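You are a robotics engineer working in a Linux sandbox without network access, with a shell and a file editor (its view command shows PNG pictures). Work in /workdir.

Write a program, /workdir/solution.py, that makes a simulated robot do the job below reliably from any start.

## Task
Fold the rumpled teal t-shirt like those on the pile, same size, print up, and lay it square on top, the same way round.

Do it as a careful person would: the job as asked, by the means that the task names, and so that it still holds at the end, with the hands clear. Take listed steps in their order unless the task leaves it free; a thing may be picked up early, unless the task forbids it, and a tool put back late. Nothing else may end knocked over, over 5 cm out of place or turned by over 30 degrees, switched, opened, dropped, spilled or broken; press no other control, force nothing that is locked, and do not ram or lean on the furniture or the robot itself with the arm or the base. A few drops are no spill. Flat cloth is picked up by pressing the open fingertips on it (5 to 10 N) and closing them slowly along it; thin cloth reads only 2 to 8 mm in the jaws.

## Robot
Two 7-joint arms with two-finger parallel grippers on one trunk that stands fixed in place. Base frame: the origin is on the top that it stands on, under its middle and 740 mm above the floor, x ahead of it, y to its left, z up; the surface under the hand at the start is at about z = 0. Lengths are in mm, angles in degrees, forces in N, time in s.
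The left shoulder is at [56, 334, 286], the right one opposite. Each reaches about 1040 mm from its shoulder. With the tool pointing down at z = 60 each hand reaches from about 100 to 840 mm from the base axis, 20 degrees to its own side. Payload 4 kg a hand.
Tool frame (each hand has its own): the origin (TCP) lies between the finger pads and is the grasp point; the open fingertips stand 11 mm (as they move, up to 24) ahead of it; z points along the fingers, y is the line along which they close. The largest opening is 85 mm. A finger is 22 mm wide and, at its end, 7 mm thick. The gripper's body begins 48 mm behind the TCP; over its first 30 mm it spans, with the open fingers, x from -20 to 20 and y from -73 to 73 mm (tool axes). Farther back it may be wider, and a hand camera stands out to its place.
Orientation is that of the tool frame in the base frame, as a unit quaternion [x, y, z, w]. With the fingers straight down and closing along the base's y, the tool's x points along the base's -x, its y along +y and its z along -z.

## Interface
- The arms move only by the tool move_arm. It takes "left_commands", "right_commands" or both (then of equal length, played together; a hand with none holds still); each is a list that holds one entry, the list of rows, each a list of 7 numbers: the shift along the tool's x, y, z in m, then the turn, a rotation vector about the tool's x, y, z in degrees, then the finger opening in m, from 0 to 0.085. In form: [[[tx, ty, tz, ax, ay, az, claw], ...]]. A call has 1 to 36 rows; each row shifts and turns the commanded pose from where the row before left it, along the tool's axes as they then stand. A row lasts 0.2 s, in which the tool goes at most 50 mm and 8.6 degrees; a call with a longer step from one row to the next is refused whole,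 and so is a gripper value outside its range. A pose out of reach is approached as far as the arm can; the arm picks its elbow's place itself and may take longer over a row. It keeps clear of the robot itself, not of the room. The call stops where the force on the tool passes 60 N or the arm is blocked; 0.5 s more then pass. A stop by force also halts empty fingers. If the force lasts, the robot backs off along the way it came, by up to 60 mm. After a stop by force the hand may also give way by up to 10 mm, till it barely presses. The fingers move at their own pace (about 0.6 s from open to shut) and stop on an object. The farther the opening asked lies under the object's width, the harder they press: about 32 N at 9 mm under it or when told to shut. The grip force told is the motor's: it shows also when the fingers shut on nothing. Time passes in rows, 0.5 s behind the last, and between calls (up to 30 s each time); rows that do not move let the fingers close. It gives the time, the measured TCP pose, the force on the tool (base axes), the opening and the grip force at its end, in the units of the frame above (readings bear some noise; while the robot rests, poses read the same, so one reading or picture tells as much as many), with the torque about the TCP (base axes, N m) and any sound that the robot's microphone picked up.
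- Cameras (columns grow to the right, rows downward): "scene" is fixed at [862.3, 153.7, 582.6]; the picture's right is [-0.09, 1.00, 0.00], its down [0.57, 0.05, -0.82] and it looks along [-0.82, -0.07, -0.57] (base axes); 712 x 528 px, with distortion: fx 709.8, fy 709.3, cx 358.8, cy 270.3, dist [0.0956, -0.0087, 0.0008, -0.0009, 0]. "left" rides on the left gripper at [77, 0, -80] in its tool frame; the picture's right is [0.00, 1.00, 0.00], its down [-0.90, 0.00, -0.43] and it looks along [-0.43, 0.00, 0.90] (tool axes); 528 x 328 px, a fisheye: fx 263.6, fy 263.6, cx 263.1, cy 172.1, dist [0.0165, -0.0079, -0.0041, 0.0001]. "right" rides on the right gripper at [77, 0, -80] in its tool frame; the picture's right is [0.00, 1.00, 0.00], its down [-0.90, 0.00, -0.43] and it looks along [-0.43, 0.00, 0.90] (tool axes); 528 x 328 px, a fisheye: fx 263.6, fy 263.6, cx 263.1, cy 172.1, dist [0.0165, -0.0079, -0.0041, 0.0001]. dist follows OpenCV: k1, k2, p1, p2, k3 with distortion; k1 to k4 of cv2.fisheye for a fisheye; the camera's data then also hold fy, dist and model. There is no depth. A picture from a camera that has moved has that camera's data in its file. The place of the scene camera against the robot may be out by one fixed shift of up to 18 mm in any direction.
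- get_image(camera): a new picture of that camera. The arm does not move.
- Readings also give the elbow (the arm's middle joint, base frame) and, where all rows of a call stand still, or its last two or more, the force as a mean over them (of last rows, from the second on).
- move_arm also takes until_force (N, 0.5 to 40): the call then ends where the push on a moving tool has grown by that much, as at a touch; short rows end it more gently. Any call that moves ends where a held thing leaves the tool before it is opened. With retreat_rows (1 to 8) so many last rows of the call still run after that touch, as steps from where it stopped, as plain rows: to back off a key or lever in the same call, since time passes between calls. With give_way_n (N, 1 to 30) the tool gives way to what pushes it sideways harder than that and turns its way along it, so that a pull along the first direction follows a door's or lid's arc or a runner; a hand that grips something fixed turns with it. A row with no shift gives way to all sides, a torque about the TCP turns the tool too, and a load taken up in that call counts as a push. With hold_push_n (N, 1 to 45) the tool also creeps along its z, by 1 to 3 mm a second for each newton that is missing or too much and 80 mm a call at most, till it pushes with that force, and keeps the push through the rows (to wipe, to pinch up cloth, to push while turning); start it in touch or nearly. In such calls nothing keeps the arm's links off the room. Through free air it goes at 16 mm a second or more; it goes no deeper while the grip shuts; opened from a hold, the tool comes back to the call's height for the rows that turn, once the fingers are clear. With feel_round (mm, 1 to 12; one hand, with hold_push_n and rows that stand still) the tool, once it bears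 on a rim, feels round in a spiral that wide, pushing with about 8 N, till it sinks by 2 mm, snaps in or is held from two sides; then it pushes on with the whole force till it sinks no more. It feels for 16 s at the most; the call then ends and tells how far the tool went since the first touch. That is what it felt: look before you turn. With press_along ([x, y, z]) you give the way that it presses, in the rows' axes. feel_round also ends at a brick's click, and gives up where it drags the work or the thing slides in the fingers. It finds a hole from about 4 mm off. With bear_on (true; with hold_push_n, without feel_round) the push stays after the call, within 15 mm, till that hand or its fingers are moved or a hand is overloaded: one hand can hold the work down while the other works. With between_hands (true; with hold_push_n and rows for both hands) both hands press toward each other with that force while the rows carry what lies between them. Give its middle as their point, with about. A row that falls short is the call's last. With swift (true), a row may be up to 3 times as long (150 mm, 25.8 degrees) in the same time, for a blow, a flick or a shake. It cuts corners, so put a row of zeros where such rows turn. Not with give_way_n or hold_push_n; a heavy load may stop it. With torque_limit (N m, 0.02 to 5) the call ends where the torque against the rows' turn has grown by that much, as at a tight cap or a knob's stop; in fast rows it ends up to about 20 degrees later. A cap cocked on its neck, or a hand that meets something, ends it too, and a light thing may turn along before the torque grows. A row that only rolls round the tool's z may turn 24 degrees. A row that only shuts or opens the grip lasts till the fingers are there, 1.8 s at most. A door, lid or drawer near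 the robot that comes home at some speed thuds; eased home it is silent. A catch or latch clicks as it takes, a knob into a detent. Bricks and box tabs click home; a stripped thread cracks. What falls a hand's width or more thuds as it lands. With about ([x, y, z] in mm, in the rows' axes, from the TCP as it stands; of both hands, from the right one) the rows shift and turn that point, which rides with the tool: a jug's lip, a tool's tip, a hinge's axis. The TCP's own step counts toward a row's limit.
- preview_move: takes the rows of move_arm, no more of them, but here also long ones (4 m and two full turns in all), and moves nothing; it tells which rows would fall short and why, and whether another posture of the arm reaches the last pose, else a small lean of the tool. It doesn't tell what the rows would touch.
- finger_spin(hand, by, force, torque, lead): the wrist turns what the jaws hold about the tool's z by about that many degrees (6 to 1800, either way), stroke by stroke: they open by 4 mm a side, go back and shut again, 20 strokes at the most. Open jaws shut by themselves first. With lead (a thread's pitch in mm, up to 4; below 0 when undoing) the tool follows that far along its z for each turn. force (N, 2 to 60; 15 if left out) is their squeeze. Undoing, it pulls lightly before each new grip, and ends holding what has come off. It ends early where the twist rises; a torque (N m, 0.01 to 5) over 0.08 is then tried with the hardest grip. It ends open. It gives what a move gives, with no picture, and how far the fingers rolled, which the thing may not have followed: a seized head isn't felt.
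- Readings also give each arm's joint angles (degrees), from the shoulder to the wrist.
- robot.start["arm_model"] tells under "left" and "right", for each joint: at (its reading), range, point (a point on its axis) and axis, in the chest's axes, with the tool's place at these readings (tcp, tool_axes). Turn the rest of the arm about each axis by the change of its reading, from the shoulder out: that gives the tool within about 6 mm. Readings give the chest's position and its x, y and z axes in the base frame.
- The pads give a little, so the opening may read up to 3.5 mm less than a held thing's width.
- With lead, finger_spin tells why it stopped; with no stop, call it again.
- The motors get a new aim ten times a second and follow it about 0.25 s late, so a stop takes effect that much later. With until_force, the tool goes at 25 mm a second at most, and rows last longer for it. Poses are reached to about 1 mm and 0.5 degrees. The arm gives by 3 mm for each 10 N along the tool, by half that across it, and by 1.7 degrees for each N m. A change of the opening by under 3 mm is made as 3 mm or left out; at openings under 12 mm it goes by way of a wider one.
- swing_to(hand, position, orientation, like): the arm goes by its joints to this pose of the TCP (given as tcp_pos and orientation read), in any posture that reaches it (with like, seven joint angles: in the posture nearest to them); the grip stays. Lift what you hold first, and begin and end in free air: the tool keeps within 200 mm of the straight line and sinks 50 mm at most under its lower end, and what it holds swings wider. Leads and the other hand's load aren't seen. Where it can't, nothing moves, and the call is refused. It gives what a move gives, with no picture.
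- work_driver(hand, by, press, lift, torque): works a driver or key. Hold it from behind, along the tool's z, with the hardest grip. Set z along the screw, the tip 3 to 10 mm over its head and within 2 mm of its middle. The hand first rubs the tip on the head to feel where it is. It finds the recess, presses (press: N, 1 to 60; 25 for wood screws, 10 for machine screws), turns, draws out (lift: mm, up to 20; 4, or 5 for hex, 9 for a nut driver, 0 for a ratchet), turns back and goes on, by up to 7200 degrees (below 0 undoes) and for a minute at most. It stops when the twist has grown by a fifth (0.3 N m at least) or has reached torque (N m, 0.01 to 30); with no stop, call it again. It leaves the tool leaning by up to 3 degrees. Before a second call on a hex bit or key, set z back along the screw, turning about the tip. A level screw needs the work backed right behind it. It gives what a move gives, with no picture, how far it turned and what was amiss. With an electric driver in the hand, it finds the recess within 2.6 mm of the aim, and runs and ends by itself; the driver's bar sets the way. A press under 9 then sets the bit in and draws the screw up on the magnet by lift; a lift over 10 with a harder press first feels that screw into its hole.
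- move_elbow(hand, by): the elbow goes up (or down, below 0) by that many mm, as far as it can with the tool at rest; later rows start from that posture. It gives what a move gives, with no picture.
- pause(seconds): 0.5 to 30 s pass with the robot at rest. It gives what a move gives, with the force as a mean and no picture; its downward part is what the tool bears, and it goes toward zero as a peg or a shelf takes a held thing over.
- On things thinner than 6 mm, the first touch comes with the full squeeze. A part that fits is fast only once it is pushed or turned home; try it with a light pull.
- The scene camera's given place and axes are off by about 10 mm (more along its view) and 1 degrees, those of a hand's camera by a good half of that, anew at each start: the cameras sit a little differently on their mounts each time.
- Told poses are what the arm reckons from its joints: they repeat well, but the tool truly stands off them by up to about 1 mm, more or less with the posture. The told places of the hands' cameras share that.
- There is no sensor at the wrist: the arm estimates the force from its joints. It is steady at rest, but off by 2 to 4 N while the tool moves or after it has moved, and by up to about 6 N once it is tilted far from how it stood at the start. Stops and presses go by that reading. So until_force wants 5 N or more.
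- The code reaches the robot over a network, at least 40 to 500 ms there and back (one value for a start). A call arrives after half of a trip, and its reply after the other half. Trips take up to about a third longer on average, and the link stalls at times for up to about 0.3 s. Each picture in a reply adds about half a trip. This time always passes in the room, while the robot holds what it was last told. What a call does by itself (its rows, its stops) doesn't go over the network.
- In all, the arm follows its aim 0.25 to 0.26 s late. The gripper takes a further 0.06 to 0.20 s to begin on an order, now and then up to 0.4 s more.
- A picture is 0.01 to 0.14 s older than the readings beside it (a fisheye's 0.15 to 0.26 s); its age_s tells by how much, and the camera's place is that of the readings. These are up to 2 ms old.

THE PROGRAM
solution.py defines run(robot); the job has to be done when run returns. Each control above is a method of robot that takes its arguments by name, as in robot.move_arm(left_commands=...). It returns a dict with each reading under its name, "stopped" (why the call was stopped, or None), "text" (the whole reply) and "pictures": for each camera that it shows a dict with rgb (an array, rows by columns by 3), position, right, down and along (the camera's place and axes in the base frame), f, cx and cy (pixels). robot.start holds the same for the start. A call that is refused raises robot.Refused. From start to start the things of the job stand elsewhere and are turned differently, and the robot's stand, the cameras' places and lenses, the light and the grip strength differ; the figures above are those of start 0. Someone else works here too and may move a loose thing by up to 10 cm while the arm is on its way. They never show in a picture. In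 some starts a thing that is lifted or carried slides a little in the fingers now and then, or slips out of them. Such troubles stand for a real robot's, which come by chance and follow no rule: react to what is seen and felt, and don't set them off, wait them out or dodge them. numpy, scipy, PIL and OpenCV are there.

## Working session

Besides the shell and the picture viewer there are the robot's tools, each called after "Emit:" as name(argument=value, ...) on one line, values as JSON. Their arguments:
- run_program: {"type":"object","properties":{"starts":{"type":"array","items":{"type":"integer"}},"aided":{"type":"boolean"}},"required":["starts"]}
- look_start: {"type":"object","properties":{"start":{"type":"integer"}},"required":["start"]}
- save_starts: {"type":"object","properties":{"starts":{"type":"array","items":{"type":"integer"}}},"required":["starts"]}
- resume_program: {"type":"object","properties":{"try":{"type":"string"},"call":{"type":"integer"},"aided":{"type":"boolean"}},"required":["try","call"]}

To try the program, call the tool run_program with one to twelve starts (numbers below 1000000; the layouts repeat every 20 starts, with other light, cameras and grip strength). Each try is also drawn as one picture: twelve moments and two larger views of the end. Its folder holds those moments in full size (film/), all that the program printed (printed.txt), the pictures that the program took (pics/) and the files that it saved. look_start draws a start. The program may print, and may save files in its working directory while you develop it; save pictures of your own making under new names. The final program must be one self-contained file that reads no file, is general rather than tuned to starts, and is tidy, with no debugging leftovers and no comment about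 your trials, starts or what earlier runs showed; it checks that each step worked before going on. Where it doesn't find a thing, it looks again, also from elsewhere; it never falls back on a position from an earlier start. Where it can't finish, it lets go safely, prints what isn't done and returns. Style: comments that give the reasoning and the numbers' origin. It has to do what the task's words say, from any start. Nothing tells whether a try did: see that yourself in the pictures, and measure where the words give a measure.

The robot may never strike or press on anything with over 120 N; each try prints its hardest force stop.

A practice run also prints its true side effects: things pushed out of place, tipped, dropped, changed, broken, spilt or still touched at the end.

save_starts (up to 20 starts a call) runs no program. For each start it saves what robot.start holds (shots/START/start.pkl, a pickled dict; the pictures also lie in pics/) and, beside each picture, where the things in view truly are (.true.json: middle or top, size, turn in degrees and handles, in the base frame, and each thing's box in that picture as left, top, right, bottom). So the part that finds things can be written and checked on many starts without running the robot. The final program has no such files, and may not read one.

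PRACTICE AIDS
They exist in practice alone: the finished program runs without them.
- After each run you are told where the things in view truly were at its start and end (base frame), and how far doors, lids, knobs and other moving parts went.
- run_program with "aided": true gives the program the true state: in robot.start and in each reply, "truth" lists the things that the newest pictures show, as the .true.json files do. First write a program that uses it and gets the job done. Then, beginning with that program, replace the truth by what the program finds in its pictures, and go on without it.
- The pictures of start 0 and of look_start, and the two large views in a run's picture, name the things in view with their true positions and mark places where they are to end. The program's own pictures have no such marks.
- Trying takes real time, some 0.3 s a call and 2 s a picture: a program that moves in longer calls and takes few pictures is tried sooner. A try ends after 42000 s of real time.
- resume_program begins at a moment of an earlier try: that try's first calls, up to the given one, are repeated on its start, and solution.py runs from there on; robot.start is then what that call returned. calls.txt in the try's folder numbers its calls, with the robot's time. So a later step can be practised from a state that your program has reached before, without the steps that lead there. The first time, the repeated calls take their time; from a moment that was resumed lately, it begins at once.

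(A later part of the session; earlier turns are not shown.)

```bash
cd /workdir && cat src/d_plan.py src/f_hands.py
```

```text
# ---------------------------------------------------------------- planning a move

# The hands come from this far above the cloth and leave to as far above it: a swing may sink by 50 mm.
HOVER = 160.0
# A tool's lean and twist are chosen at this many points: over the pinch, at it, on the way, at the release, over it.
KNOTS = 7


@dataclass
class Grip:
    """What one pair of fingertips is to do with the cloth."""
    way: np.ndarray      # their path, from the pinch to the release
    out: np.ndarray      # at each point of it, the bearing in which the held edge faces
    slack: float = 10.0  # by how many degrees the jaws may sit askew on that edge
    rest: int = 0        # the point at which hanging cloth is given time to stop swinging, if any
    gap: float = 32.0    # how far the jaws open; with 0 the fingertips only press on the cloth
    wipe: float = 24.0   # how far they stroke on after the release
    cant: float = 0.0    # degrees by which the outer fingertip stands lower than the inner one at the pinch

    def onward(self):
        return at(unit((self.way[-1] - self.way[-2])[:2]), 0.0)

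    def stations(self):
        """All that the middle of the jaws passes: over the pinch, open at it, the way, the end of the wipe, over that."""
        opened = self.way[0] + at(toward(self.out[0]), 0.0) * self.gap / 2
        wiped = self.way[-1] + self.onward() * (self.gap / 2 + self.wipe)
        return np.vstack([opened + UP * HOVER, opened, self.way, wiped, wiped + UP * HOVER])


class Plan:
    """How the hands lean and twist along their ways so that they keep all limits and are otherwise as
    upright and as square to the cloth as may be. turns: quarter turns from each edge's bearing to the camera."""

    def __init__(self, grips, turns, table):
        self.grips, self.turns, self.table = grips, turns, table
        count = len(next(iter(grips.values())).way)
        places = np.concatenate([[0, 1], np.linspace(1, KNOTS - 2, count), [KNOTS - 2, KNOTS - 1]])
        self.spread = excess(1 - np.abs(places[:, None] - np.arange(KNOTS)))
        size = len(grips) * KNOTS * 3
        probes = np.vstack([np.zeros(size), 0.05 * np.eye(size)])

        def slopes(x):
            r = self.misfits(x + probes)[0]
            return (r[1:] - r[0]).T / 0.05

        fit = optimize.least_squares(lambda x: self.misfits(x[None])[0][0], np.zeros(size), slopes,
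                                     x_scale=10.0, ftol=0.004, max_nfev=45)
        self.cost, self.fault = fit.cost, float(self.misfits(fit.x[None])[1].max())
        # The shut jaws' poses at all stations, and at those of the way alone.
        self.poses = {h: [Pose(*pose, 0.0) for pose in zip(p[0], heading[0], lean[0])]
                      for h, _, _, p, heading, lean, _ in self.tools(fit.x[None])}
        self.ways = {h: poses[2:-2] for h, poses in self.poses.items()}

    def tools(self, x):
        for h, knots in zip(self.grips, np.moveaxis(x.reshape(len(x), -1, KNOTS, 3), 1, 0)):
            grip, values = self.grips[h], self.spread @ knots
            heading = np.pad(grip.out, 2, "edge") + 90 * self.turns[h] + values[..., 0]
            lean = values[..., 1:] - self.spread[:, :2].sum(1)[:, None] * toward(grip.out[0]) * grip.cant
            axes = tool_axes(heading, lean)
            yield h, grip, knots, tcp_for(grip.stations(), axes), heading, lean, axes

    def misfits(self, x):
        wishes, faults, postures = [], [], []
        for h, grip, knots, p, heading, lean, axes in self.tools(x):
            postures.append(Posture(h, p, heading, axes))
            faults.append(postures[-1].faults(self.table).reshape(len(x), -1))
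            # Both fingertips must reach the cloth at the pinch; a lean about the line between them does no harm up to 30 degrees.
            line = axes[:, 1, :, 1]
            cant = np.degrees(line[:, 2]) * np.sign(line[:, :2] @ toward(grip.out[0])) + grip.cant
            cant, nod = cant if grip.gap else cant / 7, np.degrees(axes[:, 1, 2, 0])
            faults.append(excess(np.stack([3 * (np.abs(cant) - 4), 2 * (np.abs(nod) - 30), np.abs(knots[:, 1, 0]) - 2.5 * grip.slack,
                                           norm(knots[:, -2, 1:]) - 55], -1)))
            wishes += [knots[..., 0] / [60, grip.slack, 45, 45, 45, 2 * grip.slack, 60], cant[:, None] / 3,
                       (knots[..., 1:] / np.array([50, 20, 50, 50, 50, 22, 50])[:, None]).reshape(len(x), -1),
                       np.diff(knots, axis=1).reshape(len(x), -1) / 30]
        if len(postures) == 1:
            postures.append(PARKED[OTHER[h]].posture(OTHER[h]))
        faults.append(postures[0].clash(postures[1]))
        faults = np.concatenate(faults, -1)
        return np.concatenate([faults / 2, *wishes], -1), faults


def awkwardness(hand, xy):
    """A quick guess at how hard it is for a hand to work at table height there, in mm."""
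    own, mast, other = (norm(xy - place) for place in (FOOT[hand], np.zeros(2), FOOT[OTHER[hand]]))
    behind = excess(60 - xy[..., 0]) * np.where(SIDE[hand] * xy[..., 1] < 330, 1, 0.2)
    return excess(290 - own) + excess(own - 700) + 2 * excess(150 - mast) + 2 * excess(170 - other) + 2 * behind


def pair_awkwardness(a, b):
    """The same for the left hand at a and the right hand at b: the arms should not cross."""
    crossed = excess(wrap(np.abs(wrap(bearing(a - b) - 90))) - 100) * 5
    return awkwardness("left", a) + awkwardness("right", b) + crossed


def plan_moves(choices, table, tolerance=4.0):
    """The sound plans for the choices, each a grip for one hand or both, best first.
    A fault of up to tolerance, in mm or degrees, is left to the margins of the limits."""
    plans = []
    for grips in choices:
        ways = {h: grip.way[:, :2] for h, grip in grips.items()}
        low = np.all([grip.way[:, 2] < 150 for grip in grips.values()], 0)
        guess = pair_awkwardness(ways["left"], ways["right"]) if len(grips) == 2 else awkwardness(*next(iter(ways.items())))
        if guess[low].max() > 400 or any(h in ways and norm(ways[h][0] - spot) < 20 for h, spot in table.shunned):
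            continue
        options = []
        for h, grip in grips.items():
            roll = grip.out - bearing(ways[h] - FOOT[h])
            options.append([k for k in range(-9, 10, 2) if abs(roll[0] + 90 * k) < 160 + 2.5 * grip.slack
                            and np.abs(roll + 90 * k).max() < 230])
        plans += [Plan(grips, dict(zip(grips, turns)), table) for turns in itertools.product(*options)]
    return sorted((plan for plan in plans if plan.fault < tolerance), key=lambda plan: plan.cost)


def either_hand(grips):
    return [dict(zip(hands, grips)) for hands in itertools.permutations(HANDS, len(grips))]


# ---------------------------------------------------------------- looking and handling

class Worker:
    """The robot with its eyes and hands, and what it knows of the table."""

    def __init__(self, robot):
        self.robot, self.arms = robot, Arms(robot)
        self.mounts = {h: np.zeros(6) for h in HANDS}
        self.table = None
        # Where the fingers last let go of the cloth, and how many pinches in a row have come up empty.
        self.released, self.misses = np.zeros((0, 2)), 0

    def photos(self, poses):
        # The last rows stand still, as a fisheye's picture is up to 0.26 s old.
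        self.arms.play({h: [pose, pose] for h, pose in poses.items()})
        return [View(h, self.robot.get_image(camera=h)["pictures"][h], self.mounts[h]) for h in poses]

    def look(self, target, height=600.0):
        """Four views of the target, so that fingers and arms hide no part of it in all of them."""
        views = []
        for poses in (viewpoints(target, self.table, height), viewpoints(target, self.table, height - 40, turn=45.0, apart=130.0)):
            if self.arms.swing(poses):
                views += self.photos(poses)
        if not views:
            raise Trouble("the cameras can't be brought over the table")
        return views

    def ready(self, plan):
        """Go to where the plan begins. False if the arms can't get there, or can't follow it from there."""
        return (self.arms.swing({**PARKED, **{h: way[0] for h, way in plan.poses.items()}})
                and self.arms.can_play({h: way[1:] for h, way in plan.poses.items()}))

    def handle(self, plan, pin=False, turn_back=False, least=0.8):
        """Pinch the cloth, take it along the plan's ways, and let go of it. least: what the jaws must then read;
        empty they read 0, with a single fold of this cloth about 2 mm. If it slips from one hand,
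        the other lays it down all the same, or with turn_back where it came from."""
        arms, ways = self.arms, plan.ways
        self.pinch(plan, least)
        self.released = np.array([grip.way[-1, :2] for grip in plan.grips.values()])
        grip = next(iter(plan.grips.values()))
        reached, last = 0, len(grip.way) - 1
        for stop in ([grip.rest] if grip.rest else []) + [last]:
            done = arms.play({h: way[reached + 1:stop + 1] for h, way in ways.items()})
            if not done or min(map(arms.width, ways)) < 0.8:
                reached = min(range(reached, stop + 1), key=lambda k: sum(norm(way[k].p - arms.aim[h].p) for h, way in ways.items()))
                if max(map(arms.width, ways)) > 0.8:
                    rest = range(reached, 0, -1) if turn_back else range(min(reached + 1, last), last + 1)
                    arms.play({h: [way[k] for k in rest or [1]] for h, way in ways.items()})
                self.drop(ways)
                raise Trouble("the cloth slipped on the way" if done or arms.now["stopped"] else "an arm fell short on the way")
            reached = stop
        self.let_go(plan, pin)

    def drop(self, hands):
        """Open the jaws where they are, and rise."""
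        aim = self.arms.aim
        self.arms.play({h: [aim[h].moved(0, 40.0), aim[h].moved(UP * excess(HOVER + 25 - aim[h].p[2]), 40.0)] for h in hands})

    def shun(self, plan, hands):
        self.table.shunned += [(h, plan.grips[h].way[0, :2]) for h in hands]

    def come_down(self, plan, ways):
        """Sink to 45 mm over the first of these poses, and then go through them, pressing on what is there."""
        if not (self.arms.play({h: [plan.poses[h][0].moved(0, way[0].gap), way[0].moved(UP * 45)] for h, way in ways.items()})
                and self.arms.play({h: [way[0].moved(UP * 10), *way] for h, way in ways.items()}, pressing=True)):
            self.shun(plan, [h for h in ways if h + " hand" in self.arms.now["text"]] or ways)
            self.drop(ways)
            raise Missed("a hand did not get down to the cloth")

    def pinch(self, plan, least):
        # The inner finger stays where it is put down and pins the cloth, while the outer one sweeps the edge up to it.
        # Aiming 1 mm into the table presses with 5 to 8 N, as the arm gives by 3 mm for 10 N.
        depth, ways = 0.6 + 0.6 * min(self.misses, 2), {}
        for h, grip in plan.grips.items():
            gaps = grip.gap * np.array([1, 1, 0.8, 0.6, 0.4, 0.2, 0, 0, 0])
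            ways[h] = [plan.ways[h][0].opened(gap, toward(grip.out[0])).moved(UP * (np.sin(np.radians(grip.cant)) * gap / 2 - depth)) for gap in gaps]
        self.misses += 1
        self.come_down(plan, ways)
        empty = [h for h in ways if self.arms.width(h) < least]
        if empty:
            self.shun(plan, empty if self.misses > 2 else [])
            self.drop(ways)
            raise Missed("a pinch came up short")
        self.misses = 0

    def let_go(self, plan, pin):
        """Open with the trailing finger at rest, so that the held edge unrolls forward, stroke it flat, and rise.
        With pin, that finger first comes down on the cloth and keeps it from springing back."""
        arms, ways = self.arms, {}
        if pin:
            arms.touch_down(plan.ways, 16.0)
        for h, grip in plan.grips.items():
            on = grip.onward()
            opening = [arms.aim[h].opened(gap, on).moved(-on * lag) for gap, lag in [(12.0, 3), (grip.gap * 0.7, 2), (grip.gap, 0)]]
            stroke = [plan.ways[h][-1].opened(grip.gap, on).moved(on * s + UP * z) for s, z in [(0, 0), (grip.wipe, 0), (grip.wipe, 35)]]
            ways[h] = opening + stroke + [plan.poses[h][-1].moved(0, grip.gap)]
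        if not arms.play(ways):
            self.drop(ways)

    def rub(self, plan):
        """Press the shut fingertips on the cloth, slide them along their ways, and rise."""
        self.come_down(plan, {h: [way[0]] * 2 for h, way in plan.ways.items()})
        self.arms.play({h: way[1:] + way[-1:] * 2 for h, way in plan.ways.items()}, pace=10.0, pressing=True)
        if not self.arms.play({h: [self.arms.aim[h].moved(UP * 30), poses[-1]] for h, poses in plan.poses.items()}):
            self.drop(plan.ways)
```

```bash
cd /workdir && cat src/g_ways.py src/h_sites.py
```

```text
# ---------------------------------------------------------------- the ways of the fingertips

def fold_grips(picks, ends, height, **how):
    """An edge goes over on an arc that is flatter than a half circle, so that it doesn't pull on the fold."""
    angle, grips = np.linspace(0, np.pi, 11), []
    for pick, end in zip(picks, ends):
        xy = pick + (end - pick) * ((1 - np.cos(angle)) / 2)[:, None]
        z = 0.375 * norm(end - pick) * np.sin(angle) + height * np.minimum(1, angle / 1.2)
        grips.append(Grip(at(xy, z), np.full(len(angle), bearing(pick - end)), **how))
    return either_hand(grips)


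def rub_grips(starts, ends, heights):
    """Shut fingertips slide in straight lines. How deep they aim sets how hard they press."""
    out = np.full(5, bearing(starts[0] - starts[1]))
    return either_hand([Grip(at(np.linspace(start, end, 5), z), out + 90, 45.0, gap=0.0, wipe=0.0) for start, end, z in zip(starts, ends, heights)])


def clear_of_columns(xy):
    """The nearest place where an arm can hold its hand high: not over its own column."""
    for foot in FOOT.values():
        xy = xy + unit(xy - foot) * excess(300 - norm(xy - foot))
    return xy


def lay_grips(bites, middle, ends, travel, hang, drag, floor=0.0, height=10.0, slack=15.0, stiff=False, **how):
    """Peel the cloth off the table till it hangs free, and lay it down again while travelling on, so that it
    trails out flat behind the hands. bites: (place, bearing of the edge); middle: of the cloth as it lies;
    ends: where the fingertips let go; hang: the cloth's length below them; drag: how far its end is to slide."""
    picks, ends, way = np.array([bite[0] for bite in bites]), np.array(ends), toward(travel)
    first, last = picks.mean(0), ends.mean(0)
    # A hand that ends farther on has more cloth under it, and rides higher by as much.
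    lead = (ends - last) @ way
    top, start = hang + floor + 25, last - way * (hang + drag)
    peak = first + unit(middle - first) * min(norm(middle - first), 0.5 * hang)
    peak = clear_of_columns(peak + unit(start - peak) * min(norm(start - peak), 40))
    peel = np.array([(0, 0, 0), (0.15, 0.28, 0), (0.45, 0.58, 0.1), (0.8, 0.85, 0.3), (1, 1, 0.5)])
    # Limp cloth is paid out straight down as the hands go on; a stiff packet tips over about its lower end.
    down = np.array([(0.1, 0.99), (0.36, 0.86), (0.62, 0.65), (0.83, 0.4), (0.96, 0.16), (1, 0)] if stiff else
                    [(0.08, 0.9), (0.3, 0.72), (0.55, 0.5), (0.78, 0.28), (0.93, 0.12), (1, 0)])
    across = clear_of_columns(np.maximum((peak + start) / 2, (220, -np.inf)))
    centre = np.vstack([at(first + (peak - first) * peel[:, :1], top * peel[:, 1]), at([across, start], top),
                        at(start + (last - start) * down[:, :1], floor + height + (hang - height) * down[:, 1])])
    turned = np.concatenate([peel[:, 2], [0.8], np.ones(7)])
    raised = np.concatenate([peel[:, 1], np.ones(8)])
    landed = np.concatenate([np.zeros(7), np.pi / 2 * down[:, 0] ** 2])
    tilt = at(np.sin(landed)[:, None] * way, np.cos(landed) * raised)
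    choices = []
    for hands in itertools.permutations(HANDS, len(bites)):
        if len(bites) == 1:
            turn, half, line = wrap(travel - bites[0][1], 180) * turned, np.zeros(len(turned)), 0.0
        else:
            # The line from the right hand to the left one turns the way round on which the arms don't cross.
            before, after = (SIDE[hands[0]] * (pair[0] - pair[1]) for pair in (picks, ends - lead[:, None] * way))
            line = 90 + wrap(bearing(before) - 90)
            turn = (90 + wrap(bearing(after) - 90) - line) * turned
            half = (norm(before) + (norm(after) - norm(before)) * turned) / 2
        choices.append({h: Grip(centre + at(SIDE[h] * half[:, None] * toward(line + turn), 0.0) + ahead * tilt, out + turn, slack, rest=6, **how)
                        for h, (_, out), ahead in zip(hands, bites, lead)})
    return choices


def mirror(point, a, b):
    across = left_of(unit(b - a))
    return point - 2 * ((point - a) @ across) * across


def strokes(cloth, ridge, across):
    """Ways to pull a ridge flat, best first: one hand pins the cloth on one side of it, and the other draws the edge on its far side
    outward. A pleat holds up to 40 mm of cloth; once it is out, the lighter finger slides."""
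    outward = bearing(ridge - cloth.middle)
    options = []
    for way in across + np.array([0, 20, -20, 180, 200, 160]):
        ahead, behind = (cloth.run(ridge, s * toward(way)) - 22 for s in (1, -1))
        behind = min(behind, max(100, 220 - ahead))
        if ahead > 0 and behind > 20 and ahead + behind > 150:
            points = ridge + np.outer([ahead, -behind, ahead + 45, -behind], toward(way))
            # Strokes that fan out from the middle gather no cloth between them.
            options.append((ahead + abs(wrap(way - across, 180)) + abs(wrap(way - outward)), rub_grips(points[:2], points[2:], (0.5, -3.0))))
    return [choices for _, choices in sorted(options, key=lambda option: option[0])]


def slides(outline, place, site):
    """Ways to draw a flat shape from one place to another by two spots on its leading side, best first."""
    points, normals = trace(outline, 20.0)
    spots = points - 28 * normals
    spots = spots[spatial.distance.cdist(spots, points).min(1) > 24]
    starts, ends = place.world(spots), site.world(spots)
    way = unit((ends - starts).mean(0))
    for fan in (0.7, 0.35, 1.5):
        pair = [np.argmax(starts @ (way + s * fan * left_of(way))) for s in (1, -1)]
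        if norm(starts[pair[0]] - starts[pair[1]]) > 125:
            yield rub_grips(starts[pair], ends[pair], (0.5, 0.5))


class Pattern:
    """The folds that bring the flat shirt to the size of those on the pile, in the shirt's own frame."""
    # The two hands hold the strip's ends this far from its middle, where the flaps are. There the shoulders end this far along.
    SPREAD, SHOULDER = np.array([68.0, -68.0]), 414.0

    def __init__(self, pile):
        # A fold takes up some 4 mm of the cloth on either side of it. The hem end is a little narrower, so that it hides under the chest.
        self.half_top, self.half_hem = pile.width / 2 + 3, pile.width / 2 - 1
        # Where along the shirt the hem comes to lie. It stays a little short of the shoulders, which must curl round it in the last pinch.
        self.hem = float(np.clip(2 * (LENGTH - pile.length), 380, self.SHOULDER - 14))
        self.length = LENGTH - self.hem / 2 + 3

    def crease(self, side):
        return np.array([0, side * self.half_hem]), np.array([LENGTH, side * self.half_top])

    def outline(self, sides):
        """The outline with these sides folded in."""
        points = trace(OUTLINE, 4.0)[0]
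        for side in sides:
            points = points[side * points[:, 1] < np.interp(points[:, 0], (0, LENGTH), (self.half_hem, self.half_top))]
        return points

    def side_picks(self, side):
        return (np.array([SLEEVE_TIP, HEM_CORNER]) + SIDE_INSETS) * (1, side)

    def side_fold(self, place, side, picks):
        return fold_grips(picks, [place.world(mirror(place.local(pick), *self.crease(side))) for pick in picks], 13.0)

    def hem_fold(self, place, edges=(0, 0)):
        """edges: how far along the strip begins, at the two places where it is held."""
        return fold_grips(place.world(np.column_stack([np.asarray(edges) + INSET, self.SPREAD])),
                          place.world(np.column_stack([np.full(2, self.hem - INSET), self.SPREAD])), 22.0, gap=36.0, wipe=0.0)

    def packet(self, place):
        return Box(place.world((LENGTH - self.length / 2, 0)), place.heading, self.length, 2 * self.half_top - 6, 20.0)

    def carry(self, place, packet, pile, misses=0):
        """The packet is taken by shoulders and hem together, so that no flap can open while it hangs. Laid down
        travelling toward the side where the hem was, it comes to lie print up, with the collar where the hands end."""
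        clasp = self.hem - INSET - 5 * misses
        picks = place.world(np.column_stack([np.full(2, clasp), self.SPREAD]))
        local, gap = packet.local(picks), self.SHOULDER + 10 + 3 * misses - clasp
        # The inner finger stands on some 10 mm of cloth, and the outer one has to reach the table.
        return lay_grips([(pick, packet.heading) for pick in picks], packet.origin, pile.world(local * (1, -1)), pile.heading,
                         hang=packet.length / 2 + local[:, 0].mean(), drag=5.0, floor=pile.top, height=20.0, slack=8.0, stiff=True,
                         gap=gap, wipe=20.0, cant=np.degrees(10.0 / gap))


# ---------------------------------------------------------------- where to work

def rank_places(table, needs, pairs, curtain, surcharge, apart):
    """Places for a piece of work, best first. needs: (points, room wanted round them, overhang allowed);
    pairs: ways of two hands at table height; curtain: points over which the cloth hangs. All in the place's own frame.
    apart: by how many mm, or a third as many degrees, the places differ at least."""
    spots = table.grid.xy[::4, ::4].reshape(-1, 2)
    spots = spots[(table.room(spots) > 0) & (norm(spots) < 900)]
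    found = []
    for heading in range(0, 360, 6):
        place = Place(spots[:, None], float(heading))
        # Room that is short counts much; more of it than is needed still counts a little.
        short = np.concatenate([room - table.room(place.world(points), overhang) for points, room, overhang in needs]
                               + [0.5 * (50 - table.from_robot[table.cells(place.world(curtain))])], -1)
        cost = 6 * excess(short.max(-1)) + 2 * excess(short).sum(-1) + 0.5 * excess(short + 40).max(-1)
        cost += surcharge(place)
        keep = np.argsort(cost)[:250]
        place, cost = Place(spots[keep, None], float(heading)), cost[keep]
        for a, b in pairs:
            a, b = place.world(a), place.world(b)
            cost += np.minimum(pair_awkwardness(a, b).max(-1), pair_awkwardness(b, a).max(-1))
        found += [(c, Place(spot, float(heading))) for c, spot in zip(cost, spots[keep])]
    tried = []
    for cost, place in sorted(found, key=lambda entry: entry[0]):
        if not any(norm(place.origin - t.origin) < apart and abs(wrap(place.heading - t.heading)) < apart / 3 for t in tried):
            tried.append(place)
            yield cost, place


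def fold_sites(table, pattern, done, surcharge, apart, laid_by=0):
    """Where the hands may reach all that is left to fold once these sides are done. laid_by: the side by which the shirt is brought there."""
    sides = [s for s in (1, -1) if s not in done]
    pairs = [[np.array([pick, mirror(pick, *pattern.crease(s))]) for pick in pattern.side_picks(s)] for s in sides]
    pairs.append([np.array([(along, across) for along in (INSET, pattern.hem / 2, pattern.hem)]) for across in pattern.SPREAD])
    # The outer finger comes down beside each edge that is pinched, and must find the table there.
    beside = [(along, across) for along in (-15, LENGTH + 10) for across in pattern.SPREAD]
    beside += [(corner + (0, 15)) * (1, s) for corner in (SLEEVE_TIP, HEM_CORNER) for s in sides]
    needs = [(trace(pattern.outline(done), 45.0)[0], 8, 20), (np.array([(80, 0), (195, 0), (310, 0)]), 100, 20), (np.array(beside), 15, 0)]
    curtain = np.array([(-30, 310), (100, 310), (230, 310), (360, 310)]) * (1, -laid_by)
    if laid_by:
        needs.append((np.array([SLEEVE_TIP + (-30, 45), SLEEVE_TIP + (-90, 20), HEM_CORNER + (-25, 50)]) * (1, -laid_by), 5, 100))
    # The packet turns over on its way to the pile; beyond that, the wrists can't turn it far.
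    return rank_places(table, needs, pairs, curtain if laid_by else curtain[1:3],
                       lambda place: surcharge(place) + 2 * excess(abs(wrap(place.heading - table.pile.heading - 180)) - 70), apart)


def site_cost(site, done, table, pattern):
    """How hard the folds that are left and the carry would be for a shirt lying there; infinite if none of them can come next."""
    def cost(choices):
        return min((plan.cost for plan in plan_moves(choices, table)), default=np.inf)

    sides = [cost(pattern.side_fold(site, s, site.world(pattern.side_picks(s)))) for s in (1, -1) if s not in done]
    if sides and min(sides) == np.inf:
        return np.inf
    last = cost(pattern.hem_fold(site))
    if last < np.inf:
        last += cost(pattern.carry(site, pattern.packet(site), table.pile))
    # A later step that is out of reach takes one more slide.
    return np.minimum([*sides, last], 50.0).sum() if sides else last


def lanes(table, middle):
    """Where to draw the shirt out by one corner, which ends at the place's origin, so that both its ends can be pinched."""
    line = np.column_stack([np.arange(-500, 1, 50.0), np.zeros(11)])
    needs = [(line[2:-1], 85, 30), (np.array([(10, 0), (-420, 0), (-500, 0)]), 50, 0), (np.array([(-560, 0)]), 20, 60)]
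    return rank_places(table, needs, [(line[-1:], line[:3])], [(-560, 0)],
                       lambda place: 0.03 * norm(place.world([(-580, 0)])[:, 0] - middle) + 0.1 * norm(place.world([(-250, 0)])[:, 0] - (350, 0)), 90.0)


def spreads(table, a, b):
    """Where to lay the shirt down by two far ends, so that either end can be pinched together with the far corner."""
    half = np.array([(15, 0), (15, 80), (15, 165), (15, 250), (-100, 230), (-200, 180), (-280, 130), (-290, 40)], float)
    needs = [(np.vstack([half, half * (1, -1)]), 15, 0), (np.array([(-120, -100), (-120, 0), (-120, 100)]), 100, 0),
             (np.array([(-330, -130), (-330, 0), (-330, 130)]), 5, 60)]
    pairs = [([(0, 220)], [(0, -220)])] + [([(0, 220 * s)], [(-260, 110 * s)]) for s in (1, -1)]
    return rank_places(table, needs, pairs, [(-330, -130), (-330, 0), (-330, 130)],
                       lambda place: 0.4 * abs(wrap(place.heading + 90 - bearing(a - b), 180)), 60.0)
```

```bash
cd /workdir && cat src/j_job.py dev/hook.py dev/common.py dev/x1.py
```

```text
# ---------------------------------------------------------------- the job

class Job(Worker):
    def survey(self):
        """Look over the whole table, learn how the hand cameras sit, and find the pile and the shirt."""
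        def poses(x, y, z, heading, lean):
            return {h: Pose(np.array([x, y * SIDE[h], z], float), heading * SIDE[h], toward(heading * SIDE[h]) * lean, 85.0) for h in HANDS}

        if not self.arms.swing(poses(400, 330, 480, 0, 22)):
            raise Trouble("the cameras can't be brought over the table")
        views = []
        # Ahead, inward, outward, then two low ones: near and far views together tell a camera's shift from its turn.
        for spot in [(420, 230, 560, -20, 22), (330, 230, 540, -95, 22), (340, 480, 520, 70, 25), (330, 230, 300, -30, 25), (260, 300, 330, 40, 10)]:
            views += self.photos(poses(*spot))
        for _ in range(2):
            calibrate(views, self.mounts, Grid((-200, -700), (900, 700), 2.0))
        self.table = Table(views)
        found = [entry for piece in self.table.pieces for entry in [folded_shirt(views, piece.mean(0))] if entry[1] is not None]
        if not found:
            raise Trouble("no pile of folded shirts in sight")
        self.table.mark(max(found, key=lambda entry: entry[0])[1])
        others = [piece for piece in self.table.pieces if self.table.pile.distance(piece.mean(0)) > 0]
        if not others:
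            raise Trouble("no rumpled shirt in sight")
        self.where, self.sites = others[0].mean(0), {}
        self.measure_pile()
        self.pattern = Pattern(self.table.pile)

    def measure_pile(self):
        """Look at the pile from near by. Gives the views."""
        views = self.look(self.table.pile.origin, 480.0)
        self.note_pile(folded_shirt(views, self.table.pile.origin)[1], 30.0, 0.0)
        return views

    def note_pile(self, box, tolerance, least):
        """Take the box for the pile if it is of the pile's size, and so not run together with other cloth, and has moved by at least so much."""
        pile = self.table.pile
        if box is not None and max(abs(box.length - pile.length), abs(box.width - pile.width)) < tolerance:
            if norm(box.corners() - pile.corners()).max() > least:
                print('PILE', box)
                self.table.mark(box)
                self.sites = {}

    def find(self, level=4.0):
        """Look at the shirt, and whether the pile is still in its place."""
        for _ in range(3):
            views = self.look(self.where)
            self.note_pile(folded_shirt(views, self.table.pile.origin, self.table.pile.top)[1], 12.0, 20.0)
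            sight = Sight(views, Grid.round(self.where, 560, 2.0), level, self.table.pile)
            pieces = [piece for piece in sight.pieces(2500) if (self.table.room(sight.grid.xy[piece]) > -10).mean() > 0.3]
            if not pieces:
                continue
            cloth, aimed = Cloth(sight, pieces[0]), self.where
            self.where = cloth.middle
            if norm(cloth.middle - aimed) < 170:
                return cloth
        raise Trouble("the shirt is not to be seen")

    def begin(self, choices, tolerance=4.0):
        """The best plan for the choices that the arms can follow, with the hands at its beginning. None if there is none."""
        return next(filter(self.ready, plan_moves(choices, self.table, tolerance)[:2]), None)

    def begin_at(self, places, choices, tries):
        """The same at the first of the places where there is one, and that place."""
        for _, place in itertools.islice(places, tries):
            plan = self.begin(choices(place))
            if plan:
                return plan, place
        return None, None

    def draw_out(self, cloth):
        """Hang the shirt by one corner and trail it out on the table. What hung lowest is a true corner of it, and now lies farthest back."""
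        corners = [*cloth.ends()] + [cloth.outermost(toward(way)) for way in range(0, 360, 45)]
        if len(self.released):
            corners.sort(key=lambda corner: -norm(corner - self.released).min())
        for corner in corners:
            bite = cloth.bite(corner, self.misses)
            if self.table.room(bite[0] + 45 * toward(bite[1])) < 3:
                continue
            plan, lane = self.begin_at(lanes(self.table, cloth.middle), lambda lane: lay_grips(
                [bite], cloth.middle, [lane.origin], lane.heading, hang=510.0, drag=50.0, slack=20.0, gap=self.gap()), 6)
            if plan:
                self.where = lane.world((-220, 0))
                return self.handle(plan)
        raise Trouble("no end of the shirt is within reach")

    def gap(self):
        return 32.0 + 8 * min(self.misses, 2)

    def spread(self, cloth):
        """Lift the shirt by both ends and lay it down sideways: it then lies open but for one fold along that line."""
        bites = [cloth.bite(corner, self.misses) for corner in cloth.ends()]
        if min(self.table.room(pick + 45 * toward(out)) for pick, out in bites) < 3:
            return False
        half = min(norm(bites[0][0] - bites[1][0]), 450.0) / 2
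        plan, place = self.begin_at(spreads(self.table, *cloth.ends()), lambda place: [
            choice for s in (1, -1) for choice in lay_grips(bites, cloth.middle, place.world([(0, s * half), (0, -s * half)]),
                                                            place.heading, hang=310.0, drag=35.0, slack=20.0, gap=self.gap(), wipe=0.0)], 12)
        if plan:
            self.where = place.world((-130, 0))
            self.handle(plan)
        return plan is not None

    def rated(self, sites, done):
        """The first few sites at which the next fold can be done, best first."""
        found = []
        for cost, site in itertools.islice(sites, 16):
            key = (*site.origin, site.heading, *done)
            if key not in self.sites:
                self.sites[key] = site_cost(site, done, self.table, self.pattern)
            if np.isfinite(self.sites[key]):
                found.append((cost + 6 * self.sites[key], site))
            if len(found) == 7:
                break
        return sorted(found, key=lambda entry: entry[0])

    def lay_flat(self, cloth, fit, side, to):
        """Lift the shirt by the sleeve and the hem of one side and trail it out where it is to be folded, with
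        those corners on the side 'to' of it. If that is its other side, it has been turned over."""
        bites = [(pick, fit.place.heading + 90 * side) for pick in fit.side_picks(side)]
        if min(self.table.room(pick + 40 * toward(out)) for pick, out in bites) < 0:
            return False
        ends = self.pattern.side_picks(to)
        sites = self.rated(fold_sites(self.table, self.pattern, [], lambda place: 0.0, 45.0, to), [])
        plan, site = self.begin_at(sites, lambda site: lay_grips(
            bites, cloth.middle, site.world(ends), site.heading + 90 * to, hang=SLEEVE_TIP[1] + abs(ends[:, 1].mean()) + 10,
            drag=60.0, gap=self.gap(), wipe=12.0), 7)
        if plan:
            self.where = site.world((LENGTH / 2, 0))
            self.handle(plan)
        return plan is not None

    def rub_any(self, options):
        """Do the first of these rubs that the arms can. False if there is none."""
        plan = next(filter(None, map(self.begin, options)), None)
        if plan:
            self.rub(plan)
        return plan is not None

    def open_up(self):
        """Work the shirt open till it lies flat and smooth, print down."""
        stroked = 0
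        for _ in range(30):
            cloth = self.find()
            fit = cloth.fit(OUTLINE)[0]
            print_up = len(cloth.ink) * cloth.grid.step ** 2 > 500
            misfits = {s: fit.side_misfits(s) for s in (1, -1)}
            whole = fit.stray < 2000 and fit.missing < 9000 and all(sleeve < 45 and hem < 26 for sleeve, hem in misfits.values())
            print('fit', round(fit.score), fit.place, 'stray', fit.stray, 'missing', fit.missing, np.round(list(misfits.values())).tolist(), print_up, 'area', cloth.area, 'len', norm(np.subtract(*cloth.ends())), 'ridges', fit.ridges()[0] if fit.score > 900 else '')
            try:
                if whole and not print_up:
                    area, ridge, across = fit.ridges()
                    # A pleat shows as a ridge; cloth that is missing without one is folded under.
                    if area < 2500 + 900 * stroked and fit.missing < 2500:
                        return fit
                    if area > 2500 and stroked < 5 and self.rub_any(strokes(cloth, ridge, across)):
                        stroked += 1
                        continue
                stroked = 0
                # The corners that were last held may have a tuck in them, which a pinch there would keep.
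                sides = sorted((s for s in misfits if fit.score > 330 and misfits[s].max() < 52),
                               key=lambda s: misfits[s].sum() + 40 * np.all(norm(fit.side_picks(s)[:, None] - self.released).min(1, initial=999) < 50))
                if any(self.lay_flat(cloth, fit, s, s * turn) for turn in ((-1, 1) if print_up else (1, -1)) for s in sides):
                    continue
                if len(self.released) != 1 or norm(np.subtract(*cloth.ends())) < 440 or not self.spread(cloth):
                    self.draw_out(cloth)
            except Trouble as trouble:
                print(trouble)
        raise Trouble("the shirt would not lie flat")

    def slide(self, fit, done):
        """Slide the shirt a little way, to where the hands can reach its next fold. Gives its new place."""
        marks = np.array([(0, 150), (0, -150), (LENGTH, 150), (LENGTH, -150)])

        def distance(place):
            moved = norm(place.world(marks) - fit.place.world(marks)).max(-1)
            return 0.7 * moved + 5 * excess(moved - 150) + 10 * excess(25 - moved)

        for _, site in self.rated(fold_sites(self.table, self.pattern, done, distance, 24.0), done):
            if self.rub_any(slides(self.pattern.outline(done), fit.place, site)):
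                return site
        raise Trouble("the hands can't reach the next fold")

    def fold(self, fit):
        """Fold in both sides, then the hem up to the shoulders. Gives the shirt's place."""
        pattern, done = self.pattern, []
        for _ in range(10):
            place, plan = fit.place, None
            try:
                for side in (s for s in (1, -1) if s not in done):
                    plan = self.begin(pattern.side_fold(place, side, fit.side_picks(side)), 6.0)
                    if plan:
                        self.handle(plan)
                        done.append(side)
                        break
                if not plan and len(done) == 2 and plan_moves(pattern.carry(place, pattern.packet(place), self.table.pile), self.table):
                    plan = self.begin(pattern.hem_fold(place, [fit.end(across, -1) for across in pattern.SPREAD]), 6.0)
                    if plan:
                        self.handle(plan, pin=True, least=1.5)
                        return place
                if not plan:
                    place = self.slide(fit, done)
            except Missed as missed:
                print(missed)
            self.where = place.world((LENGTH / 2, 0))
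            fit = Fit(self.find(), pattern.outline(done), place)
            print('fold', done, round(fit.score), fit.place, 'stray', fit.stray, 'missing', fit.missing)
            if fit.stray > 1500 or fit.missing > 4000:
                raise Trouble("a side fold is not straight")
        raise Trouble("the folds did not come off")

    def stack(self, place):
        """Carry the packet to the pile."""
        pattern = self.pattern
        self.measure_pile()
        for _ in range(3):
            self.where = pattern.packet(place).origin
            local = place.local(self.find(10.0).edge)
            low, high = np.percentile(local, (4, 96), axis=0)
            packet = Box(place.world((low + high) / 2), place.heading, *(high - low), 20.0)
            print('packet', packet, local.min(0), local.max(0), 'hem', pattern.hem)
            if max(abs(packet.length - self.table.pile.length), abs(packet.width - self.table.pile.width)) > 20:
                raise Trouble("the folded shirt is not of the pile's size")
            plan = self.begin(pattern.carry(place, packet, self.table.pile, self.misses), 10.0)
            if plan is None:
                raise Trouble("the hands can't carry the folded shirt to the pile")
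            try:
                # The hem alone reads 3 mm, with the shoulders 5 or more.
                self.handle(plan, pin=True, turn_back=True, least=3.8)
                self.final = self.look(self.table.pile.origin, 480.0)
                return
            except Missed as missed:
                print(missed)
        raise Trouble("the folded shirt can't be picked up")

    def do(self):
        self.survey()
        for _ in range(2):
            fit = self.open_up()
            try:
                return self.stack(self.fold(fit))
            except Trouble as trouble:
                print(trouble)
        raise Trouble("the shirt is not folded")


def run(robot):
    job = Job(robot)
    try:
        job.do()
    except Trouble as trouble:
        print("Not done:", trouble)
    job.arms.swing(PARKED)
import pickle as _pickle, traceback as _tb
np.set_printoptions(precision=1,suppress=True,legacy='1.25')
_run=run; _find=Job.find; _handle=Worker.handle; _survey=Job.survey; _stack=Job.stack; _N=[0]
def _north(im): return np.ascontiguousarray(np.swapaxes(im,0,1)[::-1,::-1])
def _ortho(views,g,z):
    ims=[]
    for v in views:
        rgb,sh=v.flatten(g,z); rgb[~sh]=np.nan; ims.append(rgb)
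    import warnings
    with warnings.catch_warnings():
        warnings.simplefilter('ignore'); im=np.nan_to_num(np.nanmedian(ims,0))
    return im[...,::-1].astype(np.uint8).copy()
def find(self,*a,**k):
    c=_find(self,*a,**k); _N[0]+=1; g=Grid.round(c.middle,330,1.5)
    im=_ortho(c.sight.views,g,4)
    cv2.imwrite(f'o{_N[0]:02d}.png',_north(im))
    _pickle.dump(dict(low=c.grid.low,mask=np.packbits(c.mask),ink=np.packbits(c.sight.ink&c.mask),shape=c.mask.shape,middle=c.middle,truth=self.robot.truth,call=self.robot.n),open(f'o{_N[0]:02d}.pkl','wb'))
    print('LOOK',_N[0],'call',self.robot.n,'middle',c.middle)
    return c
def handle(self,plan,*a,**k):
    import sys
    print('HANDLE',sys._getframe(1).f_code.co_name,'call',self.robot.n,round(plan.cost,1),round(plan.fault,1),{h:(g.way[0,:2].round().tolist(),g.way[-1].round().tolist()) for h,g in plan.grips.items()})
    return _handle(self,plan,*a,**k)
def survey(self):
    _survey(self); print('SURVEY',self.table.pile,self.where,self.mounts)
    _pickle.dump(dict(mounts=self.mounts,pile=vars(self.table.pile)),open('survey.pkl','wb'))
def stack(self,*a):
    r=_stack(self,*a); g=Grid.round(self.table.pile.origin,165,0.75)
    im=_ortho(self.final[:1],g,75); cv2.polylines(im,[g.cell(self.table.pile.corners()).astype(np.int32)],True,(0,0,255),1)
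    cv2.imwrite('o99.png',_north(im)); _pickle.dump([(v.hand,v.picture) for v in self.final],open('final.pkl','wb')); oblique(self); return r
_rub=Worker.rub
def rub(self,plan):
    import sys
    print('HANDLE',{'open_up':'stroke'}.get(sys._getframe(2).f_code.co_name,sys._getframe(2).f_code.co_name),'call',self.robot.n,round(plan.cost,1),round(plan.fault,1),{h:(g.way[0,:2].round().tolist(),g.way[-1].round().tolist()) for h,g in plan.grips.items()})
    return _rub(self,plan)
def oblique(self):
    # side views of the finished pile, for the record only
    c=self.table.pile.origin
    for h in HANDS:
      for turn in (0,25,-25):
        b=bearing(c-FOOT[h])+turn; lean=toward(b)*62; ax=tool_axes(b,lean); p=at(c-toward(b)*270,230.)-ax@np.array([77.,0,-80])
        pose=Pose(p,b,lean,85.)
        if pose.posture(h).faults(self.table).max()<3 and self.arms.swing({**PARKED,h:pose}):
            v=self.photos({h:pose})[0]; u,w,_=v.pixels(at(c,60.)); M=np.array([[1,0,130-u],[0,1,80-w]],float)*2.4
            cv2.imwrite(f'side_{h}.png',cv2.warpAffine(v.picture['rgb'][...,::-1].copy(),M,(624,384),flags=cv2.INTER_CUBIC)); break
Worker.rub=rub; Job.find=find; Worker.handle=handle; Job.survey=survey; Job.stack=stack
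def run(robot):
    try: _run(Spy(robot))
    except Exception: print(_tb.format_exc()); raise
import glob as _glob, os as _os, json as _json2
def _pic(f):
    p=_json2.load(open(f[:-4]+'.json')); p={k:(np.array(v) if isinstance(v,list) else v) for k,v in p.items()}
    p['rgb']=cv2.imread(f)[...,::-1].copy(); return p
def restore(job,d):
    d='/workdir/runs/'+d; sv=_pickle.load(open(d+'/survey.pkl','rb'))
    for h in HANDS: job.mounts[h][:]=sv['mounts'][h]
    fs=[f for f in sorted(_glob.glob(d+'/pics/*.png'),key=lambda f:int(_os.path.basename(f).split('_')[0])) if 'scene' not in f and '000_' not in f][:10]
    job.table=Table([View(f.split('_')[-1][:-4],_pic(f),job.mounts[f.split('_')[-1][:-4]]) for f in fs]); job.table.mark(Box(**sv['pile'])); job.pattern=Pattern(job.table.pile); job.sites={}
    _pickle.dump(sv,open('survey.pkl','wb'))
def report(job):
    cloth=job.find(); fit=cloth.fit(OUTLINE)[0]
    print('fit',round(fit.score),fit.place,'stray',fit.stray,'missing',fit.missing,'ridges',fit.ridges(),'hem',[round(fit.end(a,-1)) for a in (120,0,-120)],'top',[round(fit.end(a,1)-np.interp(abs(a),HALF_OUTLINE[:3:-1,1],HALF_OUTLINE[:3:-1,0])) for a in (180,120,60,0,-60,-120,-180)])
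    return fit
def run(robot):
  try:
    job=Job(Spy(robot)); restore(job,'015_start1'); job.where=np.array([300.,120.]); job.measure_pile(); job.pattern=Pattern(job.table.pile)
    job.stack(job.fold(job.open_up()))
  except Trouble as t: print(t)
  except Exception: print(_tb.format_exc()); raise
```

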